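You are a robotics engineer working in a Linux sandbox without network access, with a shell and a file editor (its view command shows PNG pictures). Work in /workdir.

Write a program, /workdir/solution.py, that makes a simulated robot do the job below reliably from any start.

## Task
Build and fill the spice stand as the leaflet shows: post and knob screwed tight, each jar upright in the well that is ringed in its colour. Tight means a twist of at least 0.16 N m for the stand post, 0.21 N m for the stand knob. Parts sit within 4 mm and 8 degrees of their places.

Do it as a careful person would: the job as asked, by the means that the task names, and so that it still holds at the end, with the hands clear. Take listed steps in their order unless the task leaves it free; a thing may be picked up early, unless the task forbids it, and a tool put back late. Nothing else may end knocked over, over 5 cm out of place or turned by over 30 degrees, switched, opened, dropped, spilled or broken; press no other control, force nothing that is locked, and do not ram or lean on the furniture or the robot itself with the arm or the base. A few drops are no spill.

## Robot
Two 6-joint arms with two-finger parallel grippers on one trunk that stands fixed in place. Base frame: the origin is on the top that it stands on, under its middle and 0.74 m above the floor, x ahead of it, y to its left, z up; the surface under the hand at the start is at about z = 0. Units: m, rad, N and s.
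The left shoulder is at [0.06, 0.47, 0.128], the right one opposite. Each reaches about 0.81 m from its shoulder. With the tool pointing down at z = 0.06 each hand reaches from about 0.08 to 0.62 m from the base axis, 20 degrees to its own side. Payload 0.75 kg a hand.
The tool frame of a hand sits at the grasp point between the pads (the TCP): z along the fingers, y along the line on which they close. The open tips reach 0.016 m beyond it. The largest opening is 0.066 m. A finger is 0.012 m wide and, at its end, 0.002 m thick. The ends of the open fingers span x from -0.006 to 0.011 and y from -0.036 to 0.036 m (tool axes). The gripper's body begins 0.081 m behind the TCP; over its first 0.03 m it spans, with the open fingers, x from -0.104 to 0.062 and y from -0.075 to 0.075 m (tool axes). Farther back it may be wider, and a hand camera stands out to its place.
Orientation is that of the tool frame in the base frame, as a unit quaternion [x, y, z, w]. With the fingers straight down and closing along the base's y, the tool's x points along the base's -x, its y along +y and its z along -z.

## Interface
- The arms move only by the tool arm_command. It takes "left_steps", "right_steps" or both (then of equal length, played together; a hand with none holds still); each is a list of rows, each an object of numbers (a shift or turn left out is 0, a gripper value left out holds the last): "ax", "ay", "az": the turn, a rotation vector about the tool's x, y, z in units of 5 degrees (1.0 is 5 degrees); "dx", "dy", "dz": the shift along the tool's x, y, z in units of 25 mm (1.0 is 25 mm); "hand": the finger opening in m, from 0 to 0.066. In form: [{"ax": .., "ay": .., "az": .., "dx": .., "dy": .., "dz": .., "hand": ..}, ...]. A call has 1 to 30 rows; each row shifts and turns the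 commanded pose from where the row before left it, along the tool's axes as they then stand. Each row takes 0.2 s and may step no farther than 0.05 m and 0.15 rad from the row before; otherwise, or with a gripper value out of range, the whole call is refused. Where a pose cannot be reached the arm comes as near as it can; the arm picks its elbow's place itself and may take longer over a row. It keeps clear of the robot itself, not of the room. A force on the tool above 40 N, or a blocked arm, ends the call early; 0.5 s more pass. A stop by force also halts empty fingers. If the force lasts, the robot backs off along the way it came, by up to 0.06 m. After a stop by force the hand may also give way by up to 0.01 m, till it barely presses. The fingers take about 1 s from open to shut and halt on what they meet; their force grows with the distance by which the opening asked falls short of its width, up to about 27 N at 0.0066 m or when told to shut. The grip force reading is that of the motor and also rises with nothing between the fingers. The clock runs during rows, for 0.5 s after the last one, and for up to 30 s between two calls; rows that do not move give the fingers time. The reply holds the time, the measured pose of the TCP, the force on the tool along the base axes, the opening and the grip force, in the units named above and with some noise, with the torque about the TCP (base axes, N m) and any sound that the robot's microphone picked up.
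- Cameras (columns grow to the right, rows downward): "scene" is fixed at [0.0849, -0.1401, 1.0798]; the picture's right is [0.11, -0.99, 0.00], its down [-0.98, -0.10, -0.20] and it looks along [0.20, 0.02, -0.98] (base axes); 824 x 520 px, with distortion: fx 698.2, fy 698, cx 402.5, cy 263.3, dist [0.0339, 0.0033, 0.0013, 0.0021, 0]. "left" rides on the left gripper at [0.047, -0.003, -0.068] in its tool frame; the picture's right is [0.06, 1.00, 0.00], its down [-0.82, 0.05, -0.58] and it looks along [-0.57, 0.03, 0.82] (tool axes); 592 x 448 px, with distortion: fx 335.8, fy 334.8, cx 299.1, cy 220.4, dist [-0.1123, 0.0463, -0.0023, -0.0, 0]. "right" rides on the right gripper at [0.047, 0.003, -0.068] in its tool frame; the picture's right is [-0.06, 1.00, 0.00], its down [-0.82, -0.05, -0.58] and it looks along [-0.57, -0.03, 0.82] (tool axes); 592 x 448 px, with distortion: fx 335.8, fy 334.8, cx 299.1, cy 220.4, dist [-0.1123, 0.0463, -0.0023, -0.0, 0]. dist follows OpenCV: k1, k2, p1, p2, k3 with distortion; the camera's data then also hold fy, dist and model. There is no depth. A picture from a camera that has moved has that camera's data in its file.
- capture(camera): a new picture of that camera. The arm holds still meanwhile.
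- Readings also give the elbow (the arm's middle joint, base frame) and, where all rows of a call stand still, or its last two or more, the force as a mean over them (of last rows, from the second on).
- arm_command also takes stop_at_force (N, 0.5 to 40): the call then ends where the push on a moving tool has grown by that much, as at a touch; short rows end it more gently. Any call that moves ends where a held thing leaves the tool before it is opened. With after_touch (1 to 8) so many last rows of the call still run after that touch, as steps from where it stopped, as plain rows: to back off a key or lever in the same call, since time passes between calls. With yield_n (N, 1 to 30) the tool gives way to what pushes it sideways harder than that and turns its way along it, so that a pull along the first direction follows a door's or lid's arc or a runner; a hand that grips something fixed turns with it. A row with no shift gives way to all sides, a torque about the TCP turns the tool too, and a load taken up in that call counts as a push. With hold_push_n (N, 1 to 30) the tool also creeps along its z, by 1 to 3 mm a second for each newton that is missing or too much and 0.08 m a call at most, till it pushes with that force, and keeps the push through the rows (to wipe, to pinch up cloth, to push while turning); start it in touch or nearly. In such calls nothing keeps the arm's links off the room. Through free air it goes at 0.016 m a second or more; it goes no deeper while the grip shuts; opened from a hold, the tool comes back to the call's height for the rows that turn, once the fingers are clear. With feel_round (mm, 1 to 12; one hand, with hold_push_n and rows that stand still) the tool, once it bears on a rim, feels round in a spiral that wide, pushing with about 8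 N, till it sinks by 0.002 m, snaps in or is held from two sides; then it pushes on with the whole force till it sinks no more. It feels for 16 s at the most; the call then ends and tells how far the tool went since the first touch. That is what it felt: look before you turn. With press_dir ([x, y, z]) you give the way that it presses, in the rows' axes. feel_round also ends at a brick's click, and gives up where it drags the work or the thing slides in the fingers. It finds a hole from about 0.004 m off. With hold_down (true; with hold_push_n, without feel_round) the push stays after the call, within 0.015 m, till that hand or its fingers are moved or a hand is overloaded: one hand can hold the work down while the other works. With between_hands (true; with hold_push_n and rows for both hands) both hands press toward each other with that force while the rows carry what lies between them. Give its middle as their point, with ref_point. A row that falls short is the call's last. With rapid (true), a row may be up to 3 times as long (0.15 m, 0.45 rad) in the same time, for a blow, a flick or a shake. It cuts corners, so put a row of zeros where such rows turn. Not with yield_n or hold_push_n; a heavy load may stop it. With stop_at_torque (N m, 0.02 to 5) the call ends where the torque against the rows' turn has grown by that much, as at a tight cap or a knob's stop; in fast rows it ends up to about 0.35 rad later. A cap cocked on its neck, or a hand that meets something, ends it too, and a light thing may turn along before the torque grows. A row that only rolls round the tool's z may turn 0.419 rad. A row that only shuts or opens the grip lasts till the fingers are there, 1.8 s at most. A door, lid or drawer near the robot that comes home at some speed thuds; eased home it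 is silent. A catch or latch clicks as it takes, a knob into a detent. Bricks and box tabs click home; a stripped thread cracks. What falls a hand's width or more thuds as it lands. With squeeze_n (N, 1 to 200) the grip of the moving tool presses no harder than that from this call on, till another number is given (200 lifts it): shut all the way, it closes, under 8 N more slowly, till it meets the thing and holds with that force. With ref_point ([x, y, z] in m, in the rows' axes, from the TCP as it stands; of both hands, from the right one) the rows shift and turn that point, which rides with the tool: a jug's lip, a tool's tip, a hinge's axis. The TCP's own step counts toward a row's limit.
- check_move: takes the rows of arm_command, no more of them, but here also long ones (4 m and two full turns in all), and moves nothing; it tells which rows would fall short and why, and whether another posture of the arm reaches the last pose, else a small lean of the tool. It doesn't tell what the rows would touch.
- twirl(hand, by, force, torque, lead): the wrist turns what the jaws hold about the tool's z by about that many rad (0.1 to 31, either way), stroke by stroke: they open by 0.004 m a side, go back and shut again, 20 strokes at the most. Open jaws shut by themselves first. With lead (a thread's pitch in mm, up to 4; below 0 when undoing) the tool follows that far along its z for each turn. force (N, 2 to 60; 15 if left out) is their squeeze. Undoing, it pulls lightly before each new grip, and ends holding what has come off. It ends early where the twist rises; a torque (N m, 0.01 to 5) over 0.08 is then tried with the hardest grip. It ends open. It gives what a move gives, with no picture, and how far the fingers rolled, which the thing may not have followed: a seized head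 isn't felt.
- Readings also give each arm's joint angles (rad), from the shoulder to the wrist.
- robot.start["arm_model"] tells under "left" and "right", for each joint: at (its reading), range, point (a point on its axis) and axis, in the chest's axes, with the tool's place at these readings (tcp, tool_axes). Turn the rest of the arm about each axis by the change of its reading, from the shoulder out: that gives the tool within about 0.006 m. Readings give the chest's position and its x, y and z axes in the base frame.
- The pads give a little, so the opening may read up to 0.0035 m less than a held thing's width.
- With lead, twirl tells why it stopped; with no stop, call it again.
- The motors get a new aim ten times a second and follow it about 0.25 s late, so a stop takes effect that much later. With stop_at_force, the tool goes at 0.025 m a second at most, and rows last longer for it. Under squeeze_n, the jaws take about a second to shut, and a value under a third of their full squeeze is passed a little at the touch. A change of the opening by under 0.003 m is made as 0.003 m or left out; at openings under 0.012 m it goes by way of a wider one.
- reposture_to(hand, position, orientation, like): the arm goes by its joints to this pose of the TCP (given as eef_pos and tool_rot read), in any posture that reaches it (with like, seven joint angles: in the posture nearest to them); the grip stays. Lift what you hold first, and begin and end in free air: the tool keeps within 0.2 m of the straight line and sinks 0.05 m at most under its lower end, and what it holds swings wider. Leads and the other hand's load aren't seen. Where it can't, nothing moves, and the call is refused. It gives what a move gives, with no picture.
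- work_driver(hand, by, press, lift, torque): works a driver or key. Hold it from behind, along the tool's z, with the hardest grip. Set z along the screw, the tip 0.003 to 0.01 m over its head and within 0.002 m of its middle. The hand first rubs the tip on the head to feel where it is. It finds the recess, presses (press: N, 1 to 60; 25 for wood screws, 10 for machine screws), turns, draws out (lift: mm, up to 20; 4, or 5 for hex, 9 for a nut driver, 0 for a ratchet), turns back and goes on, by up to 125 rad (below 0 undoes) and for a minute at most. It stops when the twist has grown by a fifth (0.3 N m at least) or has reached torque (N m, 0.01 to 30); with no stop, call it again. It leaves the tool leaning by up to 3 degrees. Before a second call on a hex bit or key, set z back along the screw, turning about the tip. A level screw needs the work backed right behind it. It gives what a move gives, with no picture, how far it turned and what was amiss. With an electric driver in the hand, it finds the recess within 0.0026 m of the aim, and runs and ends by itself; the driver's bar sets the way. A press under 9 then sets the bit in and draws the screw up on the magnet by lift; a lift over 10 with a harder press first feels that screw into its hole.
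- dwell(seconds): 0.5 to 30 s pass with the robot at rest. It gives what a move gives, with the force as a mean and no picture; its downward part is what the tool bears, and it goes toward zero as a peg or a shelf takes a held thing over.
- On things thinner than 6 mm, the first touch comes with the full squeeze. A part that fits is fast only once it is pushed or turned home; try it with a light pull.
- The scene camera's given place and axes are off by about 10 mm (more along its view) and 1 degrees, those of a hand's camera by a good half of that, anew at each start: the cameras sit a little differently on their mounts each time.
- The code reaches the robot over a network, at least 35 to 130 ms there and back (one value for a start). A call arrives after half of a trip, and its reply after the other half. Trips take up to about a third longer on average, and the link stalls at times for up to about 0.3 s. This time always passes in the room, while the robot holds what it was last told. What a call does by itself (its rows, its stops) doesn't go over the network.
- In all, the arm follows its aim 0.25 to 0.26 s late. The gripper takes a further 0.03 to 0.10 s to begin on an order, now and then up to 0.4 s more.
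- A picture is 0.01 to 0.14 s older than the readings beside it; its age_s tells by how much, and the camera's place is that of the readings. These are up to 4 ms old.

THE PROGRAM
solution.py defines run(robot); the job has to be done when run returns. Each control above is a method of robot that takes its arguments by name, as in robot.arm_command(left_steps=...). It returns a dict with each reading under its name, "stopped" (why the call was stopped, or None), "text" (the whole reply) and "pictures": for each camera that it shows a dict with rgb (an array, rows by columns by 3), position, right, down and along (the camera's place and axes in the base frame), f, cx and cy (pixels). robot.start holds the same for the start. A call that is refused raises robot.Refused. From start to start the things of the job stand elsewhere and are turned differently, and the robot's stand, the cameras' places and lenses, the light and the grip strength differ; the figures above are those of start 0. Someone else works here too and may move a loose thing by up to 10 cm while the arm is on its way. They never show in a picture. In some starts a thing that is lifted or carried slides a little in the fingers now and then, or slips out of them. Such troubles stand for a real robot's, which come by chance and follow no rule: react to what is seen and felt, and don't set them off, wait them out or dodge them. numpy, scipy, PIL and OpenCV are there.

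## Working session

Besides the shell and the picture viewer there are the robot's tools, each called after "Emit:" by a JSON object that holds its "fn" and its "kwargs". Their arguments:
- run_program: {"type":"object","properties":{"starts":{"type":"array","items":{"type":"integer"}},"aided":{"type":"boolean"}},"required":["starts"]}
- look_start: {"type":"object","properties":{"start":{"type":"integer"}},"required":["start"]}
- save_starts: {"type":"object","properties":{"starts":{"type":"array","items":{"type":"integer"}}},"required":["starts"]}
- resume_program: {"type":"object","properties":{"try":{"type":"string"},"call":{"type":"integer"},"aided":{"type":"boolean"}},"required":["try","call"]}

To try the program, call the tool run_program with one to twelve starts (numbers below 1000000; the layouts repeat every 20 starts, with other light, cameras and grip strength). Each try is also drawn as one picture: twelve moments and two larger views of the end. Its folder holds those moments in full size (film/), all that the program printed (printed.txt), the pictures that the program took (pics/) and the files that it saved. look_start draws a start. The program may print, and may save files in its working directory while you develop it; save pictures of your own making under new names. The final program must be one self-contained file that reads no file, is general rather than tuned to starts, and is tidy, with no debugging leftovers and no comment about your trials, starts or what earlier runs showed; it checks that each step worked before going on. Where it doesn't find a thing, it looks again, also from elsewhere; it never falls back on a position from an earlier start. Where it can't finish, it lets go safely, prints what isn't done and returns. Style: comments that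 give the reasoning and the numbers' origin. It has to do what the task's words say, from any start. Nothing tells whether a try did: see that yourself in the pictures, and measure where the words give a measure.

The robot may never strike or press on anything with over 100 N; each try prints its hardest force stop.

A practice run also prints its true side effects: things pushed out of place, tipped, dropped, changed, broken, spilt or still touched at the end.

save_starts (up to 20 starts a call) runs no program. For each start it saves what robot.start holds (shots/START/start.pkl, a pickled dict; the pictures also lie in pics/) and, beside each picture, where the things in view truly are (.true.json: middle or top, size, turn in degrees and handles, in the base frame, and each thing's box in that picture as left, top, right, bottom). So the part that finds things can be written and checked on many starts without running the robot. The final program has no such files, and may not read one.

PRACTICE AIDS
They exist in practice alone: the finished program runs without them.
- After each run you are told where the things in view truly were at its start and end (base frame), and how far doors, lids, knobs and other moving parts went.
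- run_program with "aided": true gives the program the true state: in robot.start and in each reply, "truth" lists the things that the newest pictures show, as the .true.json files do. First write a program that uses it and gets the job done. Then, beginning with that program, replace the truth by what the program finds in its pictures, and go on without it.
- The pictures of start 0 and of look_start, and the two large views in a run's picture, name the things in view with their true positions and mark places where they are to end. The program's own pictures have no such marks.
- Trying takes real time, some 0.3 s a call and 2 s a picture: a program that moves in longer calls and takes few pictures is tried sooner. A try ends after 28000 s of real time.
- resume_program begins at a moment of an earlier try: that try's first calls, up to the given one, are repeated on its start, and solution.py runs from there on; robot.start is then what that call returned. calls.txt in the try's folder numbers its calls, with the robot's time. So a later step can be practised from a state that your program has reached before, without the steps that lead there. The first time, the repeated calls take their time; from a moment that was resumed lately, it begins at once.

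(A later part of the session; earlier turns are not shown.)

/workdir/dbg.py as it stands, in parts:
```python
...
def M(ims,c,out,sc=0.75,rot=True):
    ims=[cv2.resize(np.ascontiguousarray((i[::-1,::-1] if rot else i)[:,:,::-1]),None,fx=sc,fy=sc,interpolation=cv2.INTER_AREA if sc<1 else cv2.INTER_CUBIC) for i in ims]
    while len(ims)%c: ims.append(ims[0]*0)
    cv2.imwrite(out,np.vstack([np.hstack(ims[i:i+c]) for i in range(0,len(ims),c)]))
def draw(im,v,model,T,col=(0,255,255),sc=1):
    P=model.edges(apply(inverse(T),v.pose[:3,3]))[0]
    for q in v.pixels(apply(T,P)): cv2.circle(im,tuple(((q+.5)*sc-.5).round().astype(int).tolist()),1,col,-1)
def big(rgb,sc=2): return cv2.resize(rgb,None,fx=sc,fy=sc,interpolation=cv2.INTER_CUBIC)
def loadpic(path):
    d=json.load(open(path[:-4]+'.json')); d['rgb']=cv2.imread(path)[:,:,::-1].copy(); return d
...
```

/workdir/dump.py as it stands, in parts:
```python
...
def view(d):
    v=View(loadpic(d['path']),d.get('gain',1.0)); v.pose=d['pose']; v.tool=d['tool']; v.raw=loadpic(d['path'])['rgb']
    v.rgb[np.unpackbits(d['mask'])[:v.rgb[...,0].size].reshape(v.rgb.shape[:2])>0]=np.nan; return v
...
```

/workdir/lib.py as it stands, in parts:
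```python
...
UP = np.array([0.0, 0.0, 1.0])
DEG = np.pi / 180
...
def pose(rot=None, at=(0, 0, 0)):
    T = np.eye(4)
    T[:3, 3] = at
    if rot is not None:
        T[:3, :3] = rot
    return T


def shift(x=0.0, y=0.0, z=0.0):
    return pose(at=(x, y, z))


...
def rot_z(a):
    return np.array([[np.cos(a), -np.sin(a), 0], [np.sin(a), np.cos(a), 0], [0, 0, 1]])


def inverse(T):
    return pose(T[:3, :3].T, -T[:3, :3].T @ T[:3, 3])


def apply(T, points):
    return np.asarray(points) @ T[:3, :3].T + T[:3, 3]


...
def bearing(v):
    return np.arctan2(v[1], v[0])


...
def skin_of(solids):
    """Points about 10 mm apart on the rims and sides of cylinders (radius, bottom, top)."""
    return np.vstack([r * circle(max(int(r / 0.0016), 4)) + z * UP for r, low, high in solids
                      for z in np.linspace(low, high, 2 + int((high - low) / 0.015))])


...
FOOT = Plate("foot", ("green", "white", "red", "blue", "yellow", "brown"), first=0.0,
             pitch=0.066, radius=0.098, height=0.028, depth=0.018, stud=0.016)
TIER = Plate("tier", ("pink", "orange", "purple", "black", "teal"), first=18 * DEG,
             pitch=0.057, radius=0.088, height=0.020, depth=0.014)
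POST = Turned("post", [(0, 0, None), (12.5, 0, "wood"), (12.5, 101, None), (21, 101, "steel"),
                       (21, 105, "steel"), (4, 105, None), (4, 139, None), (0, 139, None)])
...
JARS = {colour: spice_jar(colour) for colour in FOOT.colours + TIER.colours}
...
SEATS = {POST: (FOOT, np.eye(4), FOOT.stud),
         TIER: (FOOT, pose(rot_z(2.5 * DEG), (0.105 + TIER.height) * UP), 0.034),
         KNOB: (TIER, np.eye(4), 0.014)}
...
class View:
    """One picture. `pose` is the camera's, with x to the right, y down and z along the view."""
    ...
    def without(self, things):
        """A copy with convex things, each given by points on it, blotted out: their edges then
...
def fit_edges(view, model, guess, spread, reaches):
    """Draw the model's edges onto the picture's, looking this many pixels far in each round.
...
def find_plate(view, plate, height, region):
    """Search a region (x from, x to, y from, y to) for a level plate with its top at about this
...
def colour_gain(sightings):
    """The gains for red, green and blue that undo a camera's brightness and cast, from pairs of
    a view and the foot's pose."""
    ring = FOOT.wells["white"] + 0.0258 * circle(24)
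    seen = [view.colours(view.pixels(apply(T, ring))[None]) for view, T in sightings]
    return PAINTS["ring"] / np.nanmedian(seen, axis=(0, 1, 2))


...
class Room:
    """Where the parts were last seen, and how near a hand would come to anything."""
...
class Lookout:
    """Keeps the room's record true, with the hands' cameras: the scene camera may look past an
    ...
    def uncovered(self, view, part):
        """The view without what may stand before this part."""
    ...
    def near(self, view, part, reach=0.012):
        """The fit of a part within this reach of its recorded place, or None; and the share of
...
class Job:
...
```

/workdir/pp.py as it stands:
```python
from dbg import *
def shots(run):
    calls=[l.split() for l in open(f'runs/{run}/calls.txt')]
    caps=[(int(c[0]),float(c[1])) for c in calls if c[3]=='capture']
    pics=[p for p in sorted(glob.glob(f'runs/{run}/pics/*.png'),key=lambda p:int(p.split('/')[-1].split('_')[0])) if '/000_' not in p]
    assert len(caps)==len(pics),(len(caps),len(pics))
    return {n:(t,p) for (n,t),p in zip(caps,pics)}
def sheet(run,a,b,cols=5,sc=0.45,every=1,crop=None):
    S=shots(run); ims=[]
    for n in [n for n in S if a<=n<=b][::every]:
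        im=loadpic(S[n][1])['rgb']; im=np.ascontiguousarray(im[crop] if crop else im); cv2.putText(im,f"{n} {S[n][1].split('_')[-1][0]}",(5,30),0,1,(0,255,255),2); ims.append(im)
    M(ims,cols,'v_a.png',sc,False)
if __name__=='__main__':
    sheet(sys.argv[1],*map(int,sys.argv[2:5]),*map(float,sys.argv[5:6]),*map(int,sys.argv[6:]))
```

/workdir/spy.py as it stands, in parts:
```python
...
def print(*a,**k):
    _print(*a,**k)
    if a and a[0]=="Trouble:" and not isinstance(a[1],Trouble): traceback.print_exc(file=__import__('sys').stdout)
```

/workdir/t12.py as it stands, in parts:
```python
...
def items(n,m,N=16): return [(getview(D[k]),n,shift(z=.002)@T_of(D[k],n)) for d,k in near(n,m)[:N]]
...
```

```bash
cd /workdir && cat src/c_vision.py; cat spy.py; cat x14.py; ls
```

```text
# ---------------------------------------------------------------------------------------------
# Finding and measuring parts in pictures

class View:
    """One picture. `pose` is the camera's, with x to the right, y down and z along the view."""

    def __init__(self, picture, gain=1.0):
        self.lens = {k: picture[k] for k in ("f", "fy", "cx", "cy", "dist")}
        self.rgb = cv2.GaussianBlur((picture["rgb"] * gain).astype(np.float32), (0, 0), 0.6)
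        u, _, v = np.linalg.svd(np.array([picture[k] for k in ("right", "down", "along")]).T)
        self.pose = pose(u @ v, picture["position"])

    def project(self, points):
        """Pixels of points given in the camera's frame; those far out of view land outside."""
        depth = np.maximum(points[..., 2], 1e-3)
        x, y = np.clip(points[..., 0] / depth, -2, 2), np.clip(points[..., 1] / depth, -2, 2)
        k1, k2, p1, p2, k3 = self.lens["dist"]
        r = x * x + y * y
        gain = np.polyval([k3, k2, k1, 1], np.minimum(r, 2))
        u = x * gain + 2 * p1 * x * y + p2 * (r + 2 * x * x)
        v = y * gain + p1 * (r + 2 * y * y) + 2 * p2 * x * y
        return np.stack([self.lens["cx"] + self.lens["f"] * u,
                         self.lens["cy"] + self.lens["fy"] * v], axis=-1)

    def pixels(self, points):
        return self.project(apply(inverse(self.pose), points))

    def colours(self, pixels, image=None):
        """The picture at these pixels (rows by columns by 2); NaN where nothing can be seen."""
        return cv2.remap(self.rgb if image is None else image, pixels.astype(np.float32), None,
                         cv2.INTER_LINEAR, borderValue=(np.nan,) * 4)

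    def shows(self, points):
        """The share of these points that lie in the picture and are not blotted out."""
        if not len(points):
            return 0.0
        return np.isfinite(self.colours(self.pixels(points)[None])[..., 0]).mean()

    def without(self, things):
        """A copy with convex things, each given by points on it, blotted out: their edges then
        mislead no fit, and what they hide is not missed."""
        mask = np.zeros(self.rgb.shape[:2], np.uint8)
        for points in things:
            points = apply(inverse(self.pose), points)
            points = points[points[:, 2] > 0.005]
            if len(points):
                corners = self.project(points).round().astype(np.int32)
                cv2.fillConvexPoly(mask, cv2.convexHull(corners), 1)
        view = copy.copy(self)
        view.rgb = self.rgb.copy()
        view.rgb[cv2.dilate(mask, np.ones((5, 5), np.uint8)) > 0] = np.nan
        return view


def edge_pixels(view, to_camera, points, along, inward):
    """Where edge points fall in the picture, and the normals there, away from the paint."""
    at = view.project(to_camera(points))
    along = unit(view.project(to_camera(points + 1e-4 * along)) - at)
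    normal = np.stack([-along[..., 1], along[..., 0]], axis=-1)
    inward = view.project(to_camera(points + 1e-3 * inward)) - at
    return at, normal * -np.sign((normal * inward).sum(-1, keepdims=True))


def nearest_edges(view, at, normal, reach, paints, behind):
    """Look up to `reach` pixels along each normal for a step with the right paint on its inner
    side. Gives each step's offset, its merit (0 to 1), and whether that place was in sight."""
    s = np.arange(-reach - 2.5, reach + 2.6, 0.5)
    line = at[:, None] + s[:, None] * normal[:, None]
    across = (normal[:, ::-1] * (1, -1))[:, None]
    rgb = sum(view.colours(line + k * across) for k in (-1, 0, 1)) / 3
    step = np.nan_to_num(np.linalg.norm(rgb[:, 4:] - rgb[:, :-4], axis=2))[:, 2:-2]
    before, here, after = step[:, :-2], step[:, 1:-1], step[:, 2:]
    inner, outer, s = rgb[:, 1:-9], rgb[:, 9:-1], s[5:-5]
    # A step of a tenth of the brightness is a full edge: grain stays below a third of that.
    contrast = np.minimum(here / (0.05 * np.linalg.norm(inner + outer, axis=2) + 4), 1)
    merit = ((here > before) & (here >= after)) * contrast ** 2 * likeness(inner, paints[:, None])
    if behind is not None:
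        merit *= np.sqrt(likeness(outer, behind))
    merit = np.nan_to_num(merit)
    best = np.arange(len(at)), (merit * np.exp(-0.5 * (s / reach) ** 2)).argmax(axis=1)
    vertex = (before - after)[best] / ((before - 2 * here + after)[best] - 1e-6)
    in_sight = np.isfinite(rgb[:, len(s) // 2 + 2:len(s) // 2 + 9, 0]).all(axis=1)
    return s[best[1]] + 0.25 * vertex, merit[best], in_sight


class Fit:
    """A model's pose in a picture: how many of its edge points in sight were met and missed,
    and the covariance of the pose in the model's own frame."""

    def __init__(self, T, hits=0, misses=1000, covariance=None):
        self.pose, self.hits, self.covariance = T, hits, covariance
        self.share, self.score = hits / (hits + misses), hits - misses


def fit_edges(view, model, guess, spread, reaches):
    """Draw the model's edges onto the picture's, looking this many pixels far in each round.
    `spread` tells how far each of the six pose values may be from the guess, in the model's
    frame."""
    start, spread, x = inverse(view.pose) @ guess, np.array(spread, float), np.zeros(6)
    # An edge is met within a pixel or, from close by, within the models' accuracy of 0.35 mm.
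    close = max(1.0, 0.00035 * view.lens["f"] / np.linalg.norm(apply(start, model.middle)))
    for reach in np.maximum(reaches, 1.5 * close):
        T = start @ from_vector(x)
        points, along, inward, paints = model.edges(inverse(T)[:3, 3])
        if len(points) < 12:  # A jar seen from straight below shows no paint.
            return Fit(guess)
        at, normal = edge_pixels(view, lambda p: apply(T, p), points, along, inward)
        offset, merit, in_sight = nearest_edges(view, at, normal, np.round(2 * reach) / 2,
                                                paints, model.behind)
        met = merit > 0.15
        if met.sum() < 12:
            return Fit(guess)
        points, normal, seen = points[met], normal[met], (at + offset[:, None] * normal)[met]

        def misses(x):
            return ((view.project(apply(start @ from_vector(x), points)) - seen) * normal).sum(1)

        miss = misses(x)
        slope = np.array([misses(x + 1e-5 * e) - miss for e in np.eye(6)]).T / 1e-5
        change = np.zeros(6)
        for width in (reach, reach / 2, reach / 3, reach / 4):
            # Neighbouring points share their errors, so each counts as good to 1 px only.
            weight = np.sqrt(merit[met]) / (1 + ((miss + slope @ change) / width) ** 2)
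            knowledge = (slope.T * weight) @ slope + np.diag(spread ** -2)
            change = -np.linalg.solve(knowledge, (slope.T * weight) @ miss + x / spread ** 2)
        x = x + change
    hits = int((abs(misses(x)) < close).sum())
    return Fit(guess @ from_vector(x), hits, max(in_sight.sum() - hits, 1),
               np.linalg.inv(knowledge))


def find_fingers(view, gap, guess):
    """Fit the tool frame to the dark fingers. The camera may sit 15 mm off its given place."""
    fingers = Fingers(gap)
    shifts = np.array(list(itertools.product(np.arange(-0.018, 0.019, 0.002), repeat=3)))
    T = inverse(view.pose) @ guess
    edges = fingers.edges(None)[:3]
    at, normal = edge_pixels(view, lambda p: apply(T, p + shifts[:, None]), *edges)
    light = np.log(view.rgb.sum(axis=2) + 30)
    # A grid step is about 7 px in the picture.
    steps = view.colours(at + 5 * normal, light) - view.colours(at - 5 * normal, light)
    ratings = np.clip(np.nan_to_num(steps), -0.5, 0.5).mean(axis=1)
    spread = [0.01] * 3 + [0.008] * 3
    return max((fit_edges(view, fingers, guess @ shift(*s), spread, (9, 6, 3, 1.5))
                for s in shifts[np.argsort(-ratings)[:4]]), key=lambda f: f.hits)


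def ring_candidates(top, colour, cell):
    """The likeliest middles (cell indices, merit) of a ring in a picture taken as from above."""
    off = np.nan_to_num(tint(top) - tint(PAINTS["wood"]))
    paint = tint(PAINTS[colour]) - tint(PAINTS["wood"])
    length = np.linalg.norm(paint)
    # A thin ring blurs into the wood round it: rate each pixel as a mixture of the two.
    along = off @ (paint / length)
    aside = (off ** 2).sum(-1) - along ** 2
    share = np.clip(along / length, 0, 1) * np.exp(-0.5 * aside / (0.025 + 0.15 * length) ** 2)
    share = np.pad(share, 20)
    widened = cv2.dilate(share, np.ones((3, 3)))

    def moved(image, by):
        i, j = 20 + np.round(by[:2] / cell).astype(int)
        return image[i:i + top.shape[0], j:j + top.shape[1]]

    # In each direction the paint must be on the ring and neither inside nor outside it.
    merit = sum(np.clip(moved(widened, 0.0258 * d) - 0.1 - np.maximum(
        moved(share, 0.017 * d), moved(share, 0.034 * d)), 0, 0.3) for d in circle(16)) / 4.8
    merit = cv2.GaussianBlur(merit, (0, 0), 1)
    peaks = np.argwhere((merit == cv2.dilate(merit, np.ones((15, 15)))) & (merit > 0.2))
    return sorted(((p, merit[tuple(p)]) for p in peaks), key=lambda c: -c[1])[:4]


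def find_plate(view, plate, height, region):
    """Search a region (x from, x to, y from, y to) for a level plate with its top at about this
    height. The vivid rings give the guess; all the rings give the fit."""
    cell = 0.002
    x, y = np.meshgrid(np.arange(*region[:2], cell), np.arange(*region[2:], cell), indexing="ij")
    top = view.colours(view.pixels(np.stack([x, y, 0 * x + height], axis=-1)))
    rings = [(complex(*plate.wells[c][:2]), complex(x[tuple(p)], y[tuple(p)]), merit)
             for c in plate.colours if c not in ("white", "black", "brown")
             for p, merit in ring_candidates(top, c, cell)]
    guesses = {}
    for (well_a, seen_a, _), (well_b, seen_b, _) in itertools.combinations(rings, 2):
        turn = (seen_b - seen_a) / (well_b - well_a) if well_a != well_b else 0
        if 0.8 < abs(turn) < 1.25:
            middle = seen_a - turn * well_a
            agree = tuple(r for r in rings if abs(middle + turn * r[0] - r[1]) < 0.012)
            guesses[agree] = pose(rot_z(np.angle(turn)), (middle.real, middle.imag, height))
    fits = [Fit(None)]
    for agree in sorted(guesses, key=lambda g: -sum(r[2] ** 2 for r in g))[:3]:
        wells = np.array([(r[0].real, r[0].imag, 0) for r in agree])
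        seen = view.pixels([(r[1].real, r[1].imag, height) for r in agree])

        def misses(v):
            drawn = view.pixels(apply(guesses[agree] @ from_vector(v), wells))
            return np.r_[(drawn - seen).ravel(), v[2] / 0.02, v[3:5] / 0.04]

        guess = guesses[agree] @ from_vector(least_squares(misses, np.zeros(6)).x)
        fits.append(fit_edges(view, plate, guess, [0.03] * 3 + [0.1] * 3, (8, 5, 3, 2, 1.5)))
    return max(fits, key=lambda f: f.hits)


def colour_gain(sightings):
    """The gains for red, green and blue that undo a camera's brightness and cast, from pairs of
    a view and the foot's pose."""
    ring = FOOT.wells["white"] + 0.0258 * circle(24)
    seen = [view.colours(view.pixels(apply(T, ring))[None]) for view, T in sightings]
    return PAINTS["ring"] / np.nanmedian(seen, axis=(0, 1, 2))


def edge_maps(view, scale):
    """The picture at a smaller scale, and its edges (0 to 1) in eight directions, spread by a
    pixel so that a guess which is half a grid step off still meets them."""
    small = cv2.resize(view.rgb, None, fx=scale, fy=scale, interpolation=cv2.INTER_AREA)
    light = np.log(small + 20)
    du, dv = (np.nan_to_num(cv2.Sobel(light, -1, *d)) / 4 for d in ((1, 0), (0, 1)))
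    maps = []
    for c, s, _ in circle(16)[:8]:
        across = np.linalg.norm(c * du + s * dv, axis=2)
        along = np.linalg.norm(s * du - c * dv, axis=2)
        maps.append(cv2.dilate(np.clip((across - 2 * along - 0.03) / 0.12, 0, 1), np.ones((3, 3))))
    return small, np.array(maps)


def rate_guesses(view, part, feet, axes, step):
    """Rate (0 to 1) many guesses of a turned part's place and axis by their edges and paint."""
    to_camera = inverse(view.pose)
    feet, axes = apply(to_camera, feet), axes @ to_camera[:3, :3].T
    middles = feet + axes * part.height / 2
    distance = np.linalg.norm(middles, axis=1)
    scale = min(1.0, 2.2 * np.median(distance) / (step * view.lens["f"]))
    small, maps = edge_maps(view, scale)
    ratings = np.zeros(len(feet))
    in_view = (abs(view.project(middles) / view.rgb.shape[1::-1] - 0.5) < 0.6).all(axis=1)
    # The part looks the same from all round, so guesses seen at one elevation share one outline.
    rise = -(middles * axes).sum(axis=1) / distance
    toward = unit(-middles - (rise * distance)[:, None] * axes)
    frames = np.stack([toward, np.cross(axes, toward), axes], axis=1)
    band = np.round(np.arcsin(np.clip(rise, -1, 1)) / (8 * DEG))
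    groups = [np.flatnonzero(in_view & (band == b)) for b in np.unique(band[in_view])]
    for k in (group[i:i + 3000] for group in groups for i in range(0, len(group), 3000)):
        b = band[k[0]]
        eye = np.median(distance[k]) * rot_y(-b * 8 * DEG)[:, 0] + UP * part.height / 2

        def placed(points):
            return feet[k, None] + points @ frames[k]

        points, paints = part.patches(eye)
        if len(points) < 2:
            continue
        rgb = view.colours((view.project(placed(points)) + 0.5) * scale - 0.5, small)
        # A few unseen points are always counted, so that a sliver of a part can't rate well.
        paint = likeness(rgb, paints).sum(axis=1) / (np.isfinite(rgb[..., 0]).sum(axis=1) + 3)
        k, paint = k[paint > 0.2], paint[paint > 0.2]
        if len(k):
            at, normal = edge_pixels(view, placed, *part.edges(eye, 24)[:3])
            at = (at + 0.5) * scale - 0.5
            seen = np.isfinite(view.colours(at, small)[..., 0])
            u, v = np.clip(at.round(), 0, np.array(small.shape[1::-1]) - 1).astype(int).T
            way = np.round(np.arctan2(normal[..., 1], normal[..., 0]) / (np.pi / 8)).astype(int)
            edges = (maps[way.T % 8, v, u].T * seen).sum(axis=1) / (seen.sum(axis=1) + 8)
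            ratings[k] = edges * np.sqrt(paint)
    return ratings


def paint_fits(view, part, T):
    """Whether the faces of a part at this pose show its paint, and no other jar's better. From
    under 0.15 m the hand shades a part too much for that comparison."""
    eye = apply(inverse(T), view.pose[:3, 3])
    points, paints = part.patches(eye)
    if len(points) < 3:
        return False
    rgb = view.colours(view.pixels(apply(T, points))[None])[0]
    seen = np.isfinite(rgb[:, 0])
    if seen.sum() < 3:
        return False
    own = likeness(rgb[seen], paints[seen]).mean()
    rivals = JARS if np.linalg.norm(eye - part.middle) > 0.15 else ()
    return own > 0.2 and all(likeness(rgb[seen], PAINTS[c]).mean() < 1.3 * own for c in rivals)


def find_turned(view, part, feet, axes, step, spread, expected=None):
    """The best fit of a turned part from its expected pose and from guesses that lie about
    `step` apart, or None."""
    def guesses():
        if expected is not None:
            yield expected
        ratings = rate_guesses(view, part, feet, axes, step)
        tops = feet + part.height * axes
        for _ in range(5):
            k = ratings.argmax()
            if ratings[k] < 0.15:
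                return
            yield pose(turn_onto(UP, axes[k]), feet[k])
            ratings[np.maximum(np.linalg.norm(feet - feet[k], axis=1),
                               np.linalg.norm(tops - tops[k], axis=1)) < 1.6 * step] = 0

    fits = []
    for guess in guesses():
        distance = np.linalg.norm(apply(guess, part.middle) - view.pose[:3, 3])
        reach = max(3.0, step * view.lens["f"] / distance)
        fit = fit_edges(view, part, guess, spread, (reach, reach / 2 + 1, 3, 2, 1.5))
        if fit.hits >= 25 and paint_fits(view, part, fit.pose):
            fits.append(fit)
            if fit.share > 0.85 and fit.hits > 60:
                break
    return max(fits, key=lambda f: f.score, default=None)



import pickle, time, traceback
np.set_printoptions(precision=4, suppress=True, linewidth=220)
class Spy:
    def __init__(s,robot): s.robot=robot; s.start=robot.start; s.Refused=robot.Refused; s.truth={}; s.note(robot.start); s.n=0; s.t=0; s.shots=0
    def note(s,r):
        for t in r.get('truth',[]): s.truth[t['name']]=t
    def __getattr__(s,n):
        def f(**k):
            r=getattr(s.robot,n)(**k); s.note(r); s.n+=1; s.shots+=n=='capture'; s.t=r.get('time_s',s.t)
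            odd=[l for l in r.get('text','').split('\n') if not l.startswith(('stops so far','time_s','left_','right_','chest','left joints','right joints','head pan'))]
            if odd and n!='capture': print('    call',s.n,n,f't{s.t:.0f}',str(odd)[:400])
            return r
        return f
    def of(s,part):
        key=part.name.split()[0]
        c=[t for k,t in s.truth.items() if key in k.split() and 'tray' not in k and (k.endswith('jar') or k.endswith(key))]
        return c[0] if c else None
SPY=None
def err(part,T):
    t=SPY.of(part)
    if not t or T is None: return ''
    c=apply(T,{FOOT:(0,0,-0.006),TIER:(0,0,-0.01)}.get(part,(0,0,part.height/2)))
    return f"err {((c-t['centre'])*1000).round().astype(int)} tilt {lean(T)/DEG:.1f}/{t['tilt']}"+(f" yaw {bearing(T[:,0])/DEG:.1f}/{t['yaw']}" if isinstance(part,Plate) else '')
def nm(a):
    if isinstance(a,Arm): return a.side
    if hasattr(a,'name'): return a.name
    if isinstance(a,Grip): return f'tilt{-np.arctan2(a.in_hand[0,2],-a.in_hand[2,2])/DEG:.0f}'
    if isinstance(a,np.ndarray) and a.shape==(4,4): return str(a[:3,3].round(3))
    return ''
def trace(cls,name,after=None,head=True):
    f=getattr(cls,name)
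    def g(self,*a,**k):
        if head: print(f'[{SPY.n} t{SPY.t:.0f} cpu{time.process_time():.0f}]',name,*[nm(x) for x in a],flush=True)
        r=f(self,*a,**k)
        if after: after(self,r,*a)
        return r
    setattr(cls,name,g)
def a_near(self,r,view,part,*a):
    f,sh=r; print(f'      {SPY.n} near',part.name,f'shown {sh:.2f}',*( (f.hits,f'{f.share:.2f}',err(part,f.pose)) if f else ('NONE',)))
def a_any(self,f,view,part,*a):
    if f or len(a)>1: print(f'      {SPY.n} anywhere',part.name,*( (f.hits,f'{f.share:.2f}',err(part,f.pose)) if f else ('NONE',)))
def a_held(self,r,arm,view):
    print(f'      {SPY.n} held',(arm.in_hand[:3,3]*1000).round(1),arm.in_hand[:3,2].round(3),r.hits,f'{r.share:.2f}','gap',arm.gap,err(arm.held,view.tool@arm.in_hand))
def a_sight(self,r,arm,w):
    o=r[0]; print(f'    {SPY.n} sight off',(r[1][:3,:3]@o[:3,3]*1000).round(1),f'{lean(o)/DEG:.1f} deg','F',arm.reply[arm.side+'_contact_force'])
def a_seat(self,r,view,part):
    t=SPY.of(part); f=SPY.of(SEATS[part][0]); print('    SEATED',part.name,t and (t['centre'],t['tilt']),f and (f['centre'],f['yaw']))
def spy(robot):
    global SPY
    SPY=Spy(robot)
    import sys; sys.stdout=open('log.txt','w',buffering=1)
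    look=Arm.look; DUMP=open('views.pkl','wb')
    def dump(v,room,arm=None):
        pickle.dump(dict(n=SPY.n,shot=SPY.shots,lens=v.lens,pose=v.pose,tool=getattr(v,'tool',None),side=arm and arm.side,gap=arm and arm.gap,gain=arm.gain,held=arm and arm.held and arm.held.name,in_hand=arm and arm.in_hand,
            places={p.name:T for p,T in room.places.items()},stand=[p.name for p in room.stand],truth=dict(SPY.truth),mask=np.packbits(np.isnan(v.rgb[...,0]))),DUMP); DUMP.flush(); return v
    Arm.look=lambda self: dump(look(self),self.room,self)
    for n in ('install','pick','lower','put_aside','relay','recover','tighten','free_hand','post_watcher','roll_out','make_room','detour','look_over','set_down_anyhow'):
        if hasattr(Job,n): trace(Job,n)
    for n in ('inspect','find','calibrate','survey'):
        if hasattr(Lookout,n): trace(Lookout,n)
    trace(Lookout,'near',a_near,False); trace(Lookout,'anywhere',a_any,False); trace(Lookout,'measure_held',a_held,False)
    trace(Job,'sight',a_sight,False); trace(Job,'check_seat',a_seat,False)
    f=globals()['fit_linkages']
    def g(s,foot):
        t=time.process_time(); r=f(s,foot); print('   calib',[len(v) for v in s.values()],round(r[1],1),err(FOOT,r[0]),[(a.linkage.offsets/DEG).round(1) for a in s],round(time.process_time()-t,1)); return r
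    globals()['fit_linkages']=g
    return SPY

def run(robot):
    robot=spy(robot)
    try: Job(robot).work()
    except Exception: traceback.print_exc(file=__import__('sys').stdout)
    print('END',SPY.n,SPY.t,SPY.shots,time.process_time())
_bm=best_move
def best_move(part,ways,end):
    m=_bm(part,ways,end)
    if 0: print('      plan',part.name,len(ways),end[:3,3].round(3),round(lean(end)/DEG),m.arm and (round(m[0]*1000),nm(m[1]),nm(m[2])))
    return m
_roll=Arm.roll
def roll(self,angle,*a,**k):
    r=_roll(self,angle,*a,**k); print(f'      {SPY.n} roll {angle:.2f} -> {self.reading[5]:.2f}',self.reply[self.side+'_ft_torque'][2],self.reply[self.side+'_contact_force'][2],self.gap,r or ''); return r
Arm.roll=roll

_print=print
def print(*a,**k):
    _print(*a,**k)
    if a and a[0]=="Trouble:" and not isinstance(a[1],Trouble): traceback.print_exc(file=__import__('sys').stdout)
def run(robot):
    R=Rotation.from_quat(robot.start['left_tool_rot']).as_matrix()
    def show(tag,r):
        t={x['name']:x for x in r.get('truth',[])}
        j=t.get('black allspice jar')
        print(tag,*[r.get(k) for k in ('left_eef_pos','left_finger_gap')],j and (j['centre'],j['tilt']),r.get('stopped')); return j
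    def grip(g,tag='',**k): return show(f'grip {g} {tag}',robot.arm_command(left_steps=[{"hand":g},{}],**k))
    def move(v,tag=''):
        d=R.T@np.array(v)/0.025; return show(f'move {v}',robot.arm_command(left_steps=[dict(dx=d[0],dy=d[1],dz=d[2])]))
    grip(0.052); grip(0.058); grip(0.066)
    show('dwell',robot.dwell(seconds=1))
    for k in range(12):
        grip(0.0); j=grip(0.052)
        if j['tilt']>1: print('   STUCK'); grip(0.066)
        if k%2: move((0,0,-0.002))
__pycache__
build.sh
dbg.py
dump.py
e1.py
e2.py
e3.py
e4.py
e5.py
e6.py
e7.py
e8.py
e9.py
ed.py
exp.py
geo.py
kin.py
lg.sh
lib.py
lib_old.py
m1.py
mkwhich.py
mont.py
pics
pp.py
prim.py
rows.pkl
runs
shots
sm.sh
sol_029.py
sol_035.py
solution.py
spy.py
src
src_b
src_c
src_d
src_old
start0
t1.py
t10.py
t11.py
t12.py
t13.py
t14.py
t15.py
t16.py
t17.py
t17b.py
t18.py
t19.py
t2.py
t20.py
t21.py
t22.py
t23.py
t24.py
t25.py
t26.py
t27.py
t28.py
t29.py
t3.py
t30.py
t31.py
t32.py
t33.py
t34.py
t35.py
t36.py
t37.py
t38.py
t39.py
t4.py
t40.py
t41.py
t42.py
t43.pkl
t43.py
t44.py
t45.py
t46.py
t47.py
t48.py
t49.py
t5.py
t50.py
t51.py
t6.py
t7.py
t8.py
t9.py
tmp
v.png
v0.py
v_a.png
which.py
x1.py
x10.py
x11.py
x12.py
x13.py
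x14.py
x2.py
x3.py
x4.py
x5.py
x6.py
x7.py
x8.py
x9.py
```

```bash
cd /workdir && cat runs/035_start216/printed.txt; cat t50.py; cat dbg.py | head -60; python3 t48.py 035_start216 400 400 445 400 411 442
```

```text
Trouble: the foot is not where it was
Trouble: not where expected: foot
Trouble: the foot is not where it was
Trouble: not where expected: foot
Trouble: the foot is not where it was
Trouble: not where expected: foot
Trouble: the foot is not where it was
Trouble: not where expected: foot
Trouble: the foot is not where it was
Trouble: not where expected: foot
Trouble: the foot is not where it was
Trouble: not where expected: foot
Trouble: the fingers stand 0 mm apart: they don't hold the purple jar
The stand is built and filled.
from pp import *
import lib, traceback
run='029_start208'; S=shots(run)
G={}
for n in [n for n in S][:30]:
    side='left' if 'left' in S[n][1] else 'right'
    if side in G: continue
    v=View(loadpic(S[n][1])); f=find_plate(v,FOOT,0.028,(0.15,0.5,-0.3,0.1))
    if f.hits>150: G[side]=colour_gain([(v,f.pose)]); best=f
J=JARS['black']; ims=[]
for n in [n for n in S if int(sys.argv[1])<=n<=int(sys.argv[2])]:
    side='left' if 'left' in S[n][1] else 'right'
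    p=loadpic(S[n][1]); v=View(p,G[side])
    v=v.without(apply(v.pose@inverse(pose(np.array([[.06 if side=='left' else -.06,1,0],[-.82,.05 if side=='left' else -.05,-.58],[-.57,.03 if side=='left' else -.03,.82]]).T,(0.047,-0.003 if side=='left' else .003,-0.068))),Fingers(0.052 if side=='left' else 0.06).wedge(s)) for s in (1,-1))
    t=max((fit_edges(v,TIER,shift(x,y,z)@best.pose@shift(z=0.125),[0.005,0.005,0.005,0.03,0.03,0.05],(16,8,4,2,1.5)) for z in (0,) for x in np.arange(-.04,.041,.01) for y in np.arange(-.04,.041,.01)),key=lambda f:f.hits)
    if t.hits<40: print(n,'no tier'); continue
    v.pose=pose(rot_z(bearing(best.pose[:,0])),(*best.pose[:2,3],0.153))@inverse(t.pose)@v.pose
    room=Room(Job.SHOULDERS.values()); room.places[FOOT]=pose(rot_z(bearing(best.pose[:,0])),(*best.pose[:2,3],0.028))
    for part in [POST,TIER,KNOB]+list(JARS.values()):
        if part.name in('purple jar',): continue
        room.places[part]=room.places[SEATS[part][0]]@SEATS[part][1]; room.stand.add(part)
    L=Lookout(room,[]); seat=room.places[J]; room.stand.discard(J)
    t0=time.time(); nf,sh=L.near(v,J,0.016); t1=time.time()
    room.places.pop(J)
    try: f=L.anywhere(v,J,apply(seat,J.middle))
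    except Exception as e: traceback.print_exc(limit=-3); f=None
    d=lambda f: f and (f.hits,round(f.share,2),((inverse(seat)@f.pose)[:3,3]*1000).round(),(inverse(seat)@f.pose)[:3,2].round(2))
    print(n,side,t.hits,'near',d(nf),round(sh,2),'anywhere',d(f),round(t1-t0,1),round(time.time()-t1,1),flush=True)
import pickle, json, time, sys, glob
from lib import *
np.set_printoptions(precision=4, suppress=True, linewidth=200)
def M(ims,c,out,sc=0.75,rot=True):
    ims=[cv2.resize(np.ascontiguousarray((i[::-1,::-1] if rot else i)[:,:,::-1]),None,fx=sc,fy=sc,interpolation=cv2.INTER_AREA if sc<1 else cv2.INTER_CUBIC) for i in ims]
    while len(ims)%c: ims.append(ims[0]*0)
    cv2.imwrite(out,np.vstack([np.hstack(ims[i:i+c]) for i in range(0,len(ims),c)]))
def draw(im,v,model,T,col=(0,255,255),sc=1):
    P=model.edges(apply(inverse(T),v.pose[:3,3]))[0]
    for q in v.pixels(apply(T,P)): cv2.circle(im,tuple(((q+.5)*sc-.5).round().astype(int).tolist()),1,col,-1)
def big(rgb,sc=2): return cv2.resize(rgb,None,fx=sc,fy=sc,interpolation=cv2.INTER_CUBIC)
def loadpic(path):
    d=json.load(open(path[:-4]+'.json')); d['rgb']=cv2.imread(path)[:,:,::-1].copy(); return d
def readpose(r,h): return pose(Rotation.from_quat(r[h+'_tool_rot']).as_matrix(),r[h+'_eef_pos'])
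def grid(x0,x1,y0,y1,z,step):
    x,y=np.meshgrid(np.arange(x0,x1,step),np.arange(y0,y1,step)); F=np.c_[x.ravel(),y.ravel(),0*x.ravel()+z]; return F,0*F+UP
50 [2.9213 3.2781 4.516 ]
400 foot 11 [-0.5  0.  -0.1  0.   0.  -0.1] tier 0 [-6.3  9.4  0.2] [0. 0. 0.]
403 foot 0 [0. 0. 0. 0. 0. 0.] tier 0 [-6.3  9.4  0.2] [0. 0. 0.]
406 foot 0 [0. 0. 0. 0. 0. 0.] tier 0 [-6.3  9.4  0.2] [0. 0. 0.]
411 foot 11 [-5.4  2.1 -0.2 -0.  -0.   1.2] tier 16 [ 8.3 -8.6 42.5] [-11.7   2.7  -1.3]
417 foot 0 [0. 0. 0. 0. 0. 0.] tier 0 [-6.3  9.4  0.2] [0. 0. 0.]
422 foot 0 [0. 0. 0. 0. 0. 0.] tier 0 [-6.3  9.4  0.2] [0. 0. 0.]
426 foot 0 [0. 0. 0. 0. 0. 0.] tier 0 [-6.3  9.4  0.2] [0. 0. 0.]
429 foot 11 [-1.4 -0.6 -0.2 -0.   0.   0.5] tier 0 [-6.4  9.4  0.2] [0. 0. 0.]
432 foot 0 [0. 0. 0. 0. 0. 0.] tier 0 [-6.3  9.4  0.2] [0. 0. 0.]
435 foot 0 [0. 0. 0. 0. 0. 0.] tier 0 [-6.3  9.4  0.2] [0. 0. 0.]
437 foot 0 [0. 0. 0. 0. 0. 0.] tier 0 [-6.3  9.4  0.2] [0. 0. 0.]
442 foot 12 [-4.1  1.3 -0.2  0.  -0.   0.7] tier 15 [ 4.6 -3.8 57.6] [-13.2   5.8  -1.7]
```

View /workdir/v_a.png

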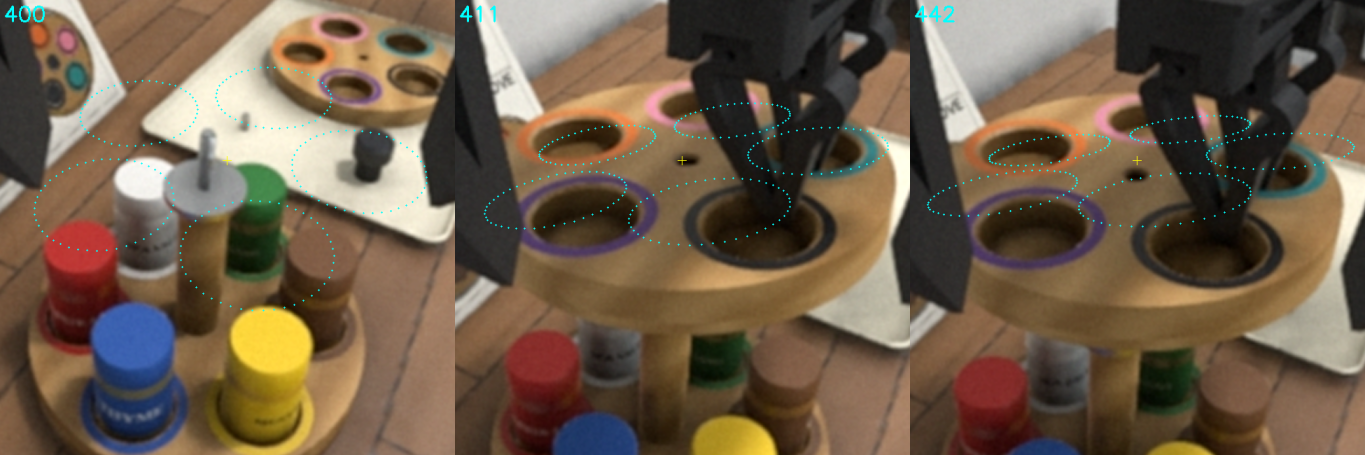

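```bash
cd /workdir && cat > t52.py <<'E'
from pp import *
run=sys.argv[1]; S=shots(run); show=list(map(int,sys.argv[2:]))
G={}
for n in [n for n in S][:30]:
    side='left' if 'left' in S[n][1] else 'right'
    v=View(loadpic(S[n][1])); f=find_plate(v,FOOT,0.028,(0.15,0.5,-0.3,0.1))
    if f.hits>150: G.setdefault(side,[]).append((v,f.pose)); best=f
G={k:colour_gain(g) for k,g in G.items()}; print(G,best.pose[:3,3],bearing(best.pose[:,0])/DEG)
ims=[]
for n in show:
    side='left' if 'left' in S[n][1] else 'right'
    p=loadpic(S[n][1]); v=View(p,G[side])
    room=Room(Job.SHOULDERS.values()); F=pose(rot_z(bearing(best.pose[:,0])),(*best.pose[:2,3],0.028))
    t=max((fit_edges(v,FOOT,shift(x,y,z)@F,[0.005,0.005,0.005,0.03,0.03,0.05],(16,8,4,2,1.5)) for z in (-0.01,0,0.01) for x in np.arange(-.04,.041,.01) for y in np.arange(-.04,.041,.01)),key=lambda f:f.hits)
    print(n,side,'raw',t.hits,round(t.share,2),((inverse(F)@t.pose)[:3,3]*1000).round(1))
    v.pose=F@inverse(t.pose)@v.pose
    room.places[FOOT]=F
    for part in [POST]+[JARS[c] for c in FOOT.colours]:
        room.places[part]=F@SEATS[part][1]; room.stand.add(part)
    L=Lookout(room,[])
    tt=max((fit_edges(v,TIER,F@SEATS[TIER][1]@shift(x,y,z),[0.005]*3+[0.05]*3,(16,8,4,2,1.5)) for z in np.arange(0,0.08,0.01) for x in (-0.008,0,0.008) for y in (-0.008,0,0.008)),key=lambda f:f.hits)
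    if tt.hits>60: room.places[TIER]=tt.pose
    u=L.uncovered(v,FOOT)
    f=fit_edges(u,FOOT,F,[0.005,0.005,0.002,0.008,0.008,0.05],(10,5,3,1.5))
    print('   tier',tt.hits,'foot',f.hits,round(f.share,2),'near',L.near(v,FOOT,0.008))
    im=big(np.nan_to_num(u.rgb).clip(0,255).astype(np.uint8),2); draw(im,v,FOOT,f.pose,sc=2); ims.append(im)
M(ims,2,'v_a.png',0.7,True)
E
python3 t52.py 035_start216 400 411 429 442
```

```text
{'right': array([1.1287, 1.1205, 1.0724]), 'left': array([1.1153, 1.0943, 1.055 ])} [ 0.3454 -0.0218  0.0332] -84.52408545291543
400 left raw 134 0.47 [  9.9 -13.5   8.8]
   tier 22 foot 34 0.85 near (<lib.Fit object at 0x7f406bfcf850>, np.float64(0.2013888888888889))
411 left raw 133 0.46 [  7.2 -11.7   9.2]
   tier 169 foot 38 0.93 near (<lib.Fit object at 0x7f406bfcf000>, np.float64(0.19791666666666666))
429 left raw 135 0.47 [  9.1 -14.6  10.1]
   tier 21 foot 33 0.8 near (<lib.Fit object at 0x7f406bfcf620>, np.float64(0.20833333333333334))
442 left raw 137 0.48 [  7.4 -11.7   8.8]
   tier 166 foot 35 0.88 near (<lib.Fit object at 0x7f408635a120>, np.float64(0.2048611111111111))
```

View /workdir/v_a.png

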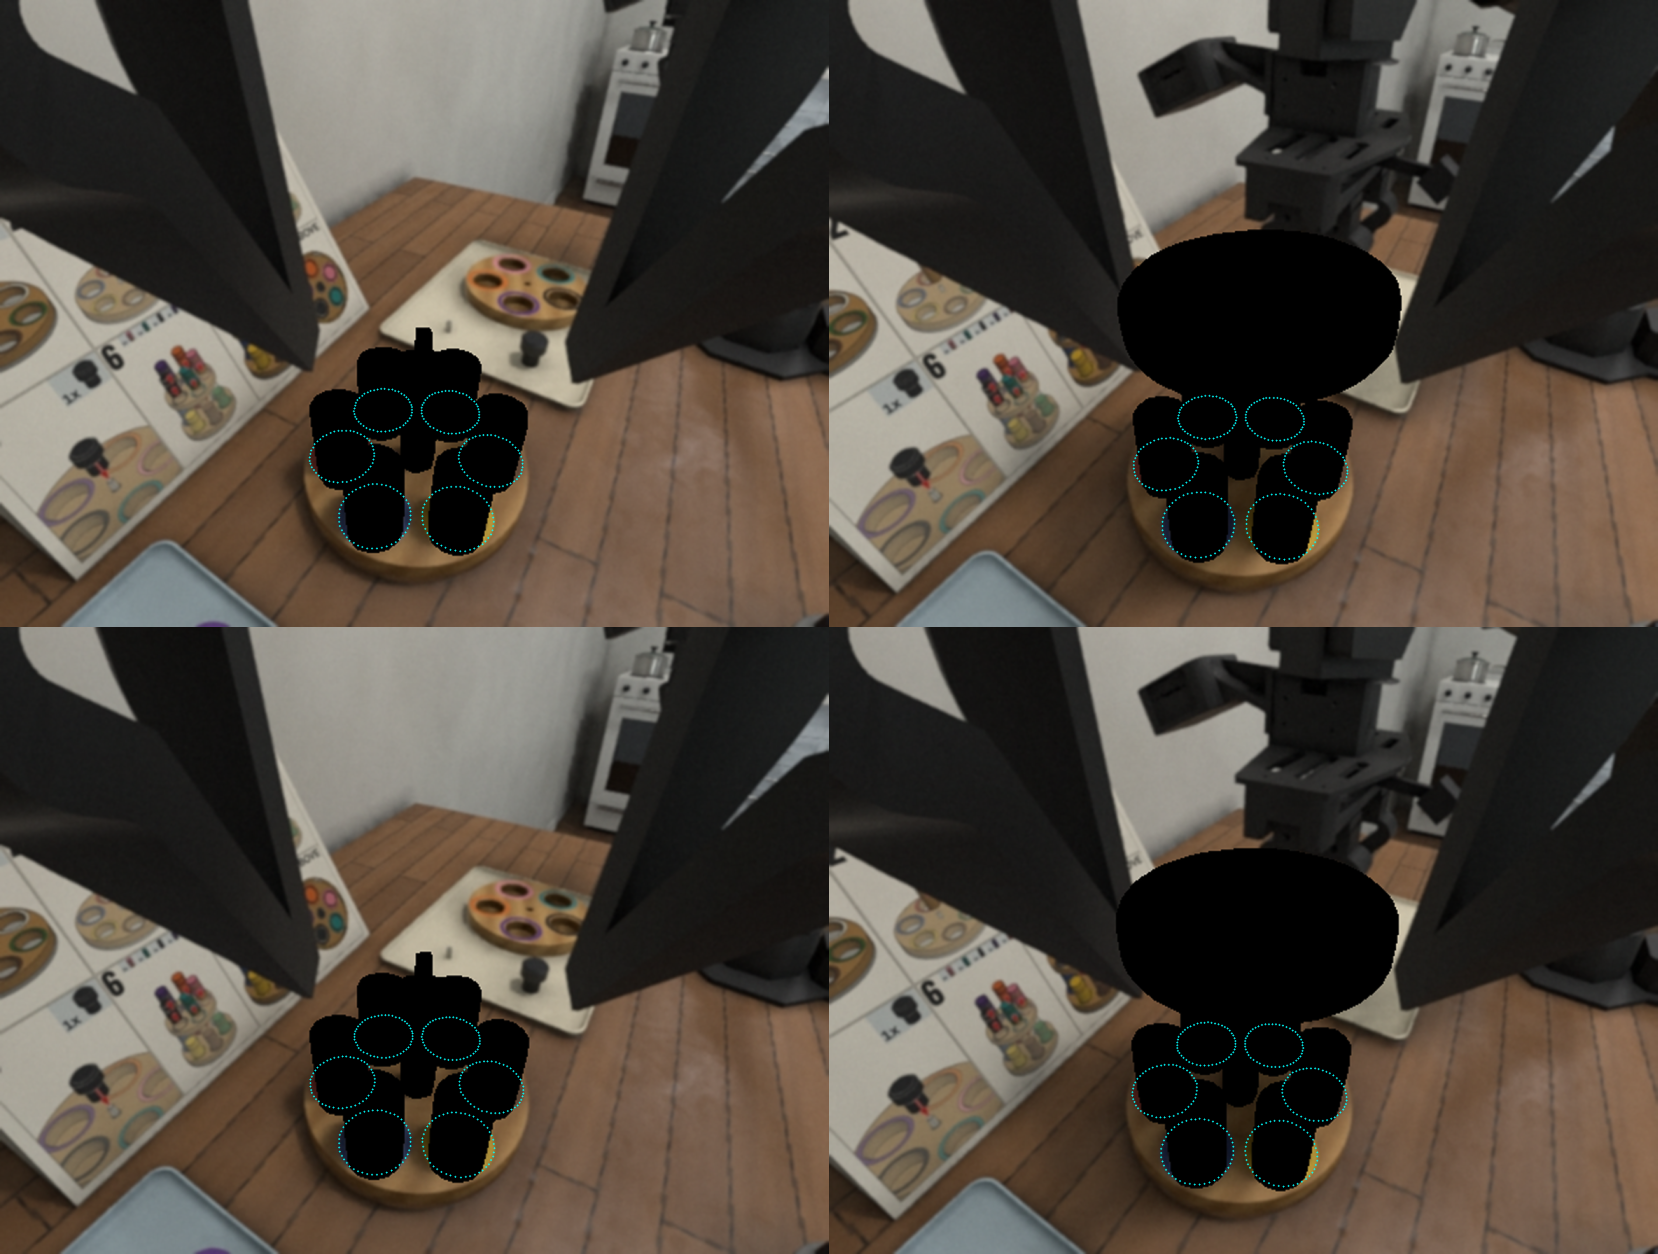

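```bash
cd /workdir && cat > t53.py <<'E'
from pp import *
import lib
def uncovered2(self, view, part):
    T, eye = self.places[part], view.pose
    hulls=[]
    for other,S in self.places.items():
        if other is not part and apply(S, other.middle)[2] > apply(T, part.middle)[2]:
            hulls += [np.maximum(apply(S, skin_of([solid])),(-9,-9,T[2,3])) for solid in other.solids]
    return view.without(hulls)
old=Lookout.uncovered
rng=np.random.default_rng(0)
for run in sys.argv[1:]:
    S=shots(run); G={}
    for n in [n for n in S][:30]:
        side='left' if 'left' in S[n][1] else 'right'
        v=View(loadpic(S[n][1])); f=find_plate(v,FOOT,0.028,(0.15,0.5,-0.3,0.1))
        if f.hits>150: G.setdefault(side,[]).append((v,f.pose)); best=f
    G={k:colour_gain(g) for k,g in G.items()}
    F=pose(rot_z(bearing(best.pose[:,0])),(*best.pose[:2,3],0.028))
    # watcher pictures: left captures between right commands
    calls=[l.split() for l in open(f'runs/{run}/calls.txt')]
    cnt=0
    for n in S:
        side='left' if 'left' in S[n][1] else 'right'
        prev=' '.join(calls[n-2]) if n>2 else ''
        if n<300 or side!='left' or 'right_steps' not in prev: continue
        p=loadpic(S[n][1]); v=View(p,G[side])
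        t=max((fit_edges(v,FOOT,shift(x,y,z)@F,[0.005,0.005,0.005,0.03,0.03,0.05],(16,8,4,2,1.5)) for z in (0,0.01) for x in np.arange(-.03,.031,.01) for y in np.arange(-.03,.031,.01)),key=lambda f:f.hits)
        if t.hits<80: continue
        v.pose=F@inverse(t.pose)@v.pose
        tt=max((fit_edges(v,TIER,F@SEATS[TIER][1]@shift(x,y,z),[0.005]*3+[0.05]*3,(16,8,4,2,1.5)) for z in np.arange(0,0.08,0.01) for x in (-0.008,0,0.008) for y in (-0.008,0,0.008)),key=lambda f:f.hits)
        if tt.hits<60: continue
        out=[]
        for name,fn in (('old',old),('new',uncovered2)):
            Lookout.uncovered=fn; E=[];H=[]
            rng=np.random.default_rng(1)
            for k in range(12):
                F2=shift(*rng.normal(size=2)*0.0025)@F
                room=Room(Job.SHOULDERS.values()); room.places[FOOT]=F2
                for part in [POST]+[JARS[c] for c in FOOT.colours]:
                    room.places[part]=F2@SEATS[part][1]; room.stand.add(part)
                room.places[TIER]=tt.pose
                f,sh=Lookout(room,[]).near(v,FOOT,0.008)
                if f: E.append(apply(f.pose,0.135*UP)-apply(F,0.135*UP)); H.append(f.hits)
            E=np.array(E)*1000
            out.append(f'{name}: ok {len(E)} hits {np.mean(H):.0f} shown {sh:.2f} mean {E.mean(0).round(1)} sd {E.std(0).round(1)}' if len(E) else name+' none')
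        print(run,n,t.hits,*out,flush=True); cnt+=1
        if cnt==2: break
E
head -3 runs/035_start216/calls.txt; sed -n 409,411p runs/035_start216/calls.txt | cut -c1-150; python3 t53.py 035_start216 035_start219 035_start210 035_start211 035_start213 035_start214
```

```text
1 1.2 s arm_command
2 2.0 s reposture_to
3 3.8 s arm_command
409 679.5 s arm_command
410 681.8 s arm_command
411 681.9 s capture
```

```bash
cd /workdir && sed -i "s/if n<300 or side!='left' or 'right_steps' not in prev: continue/if not 340<n<520 or side!='left': continue/" t53.py && sed -i "s/        t=max((fit_edges(v,FOOT,shift(x,y,z)@F,\[0.005,0.005,0.005,0.03,0.03,0.05\],(16,8,4,2,1.5)) for z in (0,0.01) for x in np.arange(-.03,.031,.01) for y in np.arange(-.03,.031,.01)),key=lambda f:f.hits)/        if np.linalg.norm(v.pose[:3,3]-F[:3,3])<0.3: continue\n        t=max((fit_edges(v,FOOT,shift(x,y,z)@F,[0.005,0.005,0.005,0.03,0.03,0.05],(16,8,4,2,1.5)) for z in (0.005,) for x in np.arange(-.03,.031,.012) for y in np.arange(-.03,.031,.012)),key=lambda f:f.hits)/" t53.py && time python3 t53.py 035_start216 035_start219 035_start210 035_start211 035_start213 035_start214
```

```text
035_start216 411 133 old: ok 12 hits 33 shown 0.20 mean [ 0.1 -0.1 -0.2] sd [0.1 0.2 0.2] new: ok 12 hits 73 shown 0.38 mean [-0.1  0.  -0.1] sd [0.1 0.1 0.2]
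035_start216 442 136 old: ok 12 hits 32 shown 0.19 mean [ 0.2  0.  -0.1] sd [0.3 0.2 0.3] new: ok 12 hits 72 shown 0.38 mean [-0.1  0.   0. ] sd [0.1 0.1 0.1]
035_start219 409 123 old: ok 12 hits 35 shown 0.20 mean [-0.2  0.3  0.4] sd [0.  0.1 0.2] new: ok 12 hits 76 shown 0.39 mean [-0.3  0.3  0.6] sd [0.1 0.1 0.2]
035_start219 413 114 old: ok 12 hits 33 shown 0.20 mean [-0.6  0.1  0.2] sd [1.3 0.2 0.3] new: ok 12 hits 73 shown 0.37 mean [-0.2  0.3  0.3] sd [0.1 0.1 0.2]
035_start210 429 156 old: ok 12 hits 30 shown 0.21 mean [-0.3 -0.3 -0.3] sd [0.9 0.5 0.4] new: ok 12 hits 74 shown 0.39 mean [ 0.  -0.2 -0.4] sd [0.1 0.1 0.2]
035_start210 433 118 old: ok 11 hits 30 shown 0.21 mean [ 0.1  0.1 -0.1] sd [0.1 0.2 0.3] new: ok 12 hits 70 shown 0.34 mean [-0.  -0.  -0.1] sd [0.  0.1 0.2]
035_start211 343 119 old: ok 11 hits 32 shown 0.21 mean [-0.6 -0.   0.2] sd [1.5 0.3 0.3] new: ok 12 hits 75 shown 0.38 mean [0.  0.  0.1] sd [0.1 0.1 0.2]
035_start211 345 113 old: ok 11 hits 31 shown 0.19 mean [-0.3 -0.1  0.1] sd [1.2 0.2 0.3] new: ok 12 hits 70 shown 0.33 mean [ 0.1 -0.  -0.2] sd [0.1 0.1 0.3]
035_start213 393 135 old: ok 12 hits 34 shown 0.20 mean [ 0.2 -0.1 -0.3] sd [0.1 0.2 0.4] new: ok 12 hits 76 shown 0.39 mean [ 0.1  0.  -0.2] sd [0.1 0.1 0.3]
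035_start213 397 126 old: ok 12 hits 32 shown 0.21 mean [ 0.2 -0.3 -0.4] sd [0.1 0.3 0.3] new: ok 12 hits 74 shown 0.39 mean [ 0.1 -0.  -0.4] sd [0.1 0.2 0.3]
035_start214 375 131 old: ok 10 hits 28 shown 0.22 mean [-0.6 -0.   0.1] sd [1.3 0.3 0.2] new: ok 12 hits 66 shown 0.39 mean [-0.1  0.1  0.2] sd [0.  0.  0.1]
035_start214 380 105 old: ok 10 hits 30 shown 0.21 mean [-0.3  0.2  0.3] sd [0.9 0.2 0.1] new: ok 12 hits 68 shown 0.35 mean [-0.1  0.2  0.5] sd [0.  0.  0.1]
real	0m58.421s
user	0m58.253s
sys	0m0.252s
```

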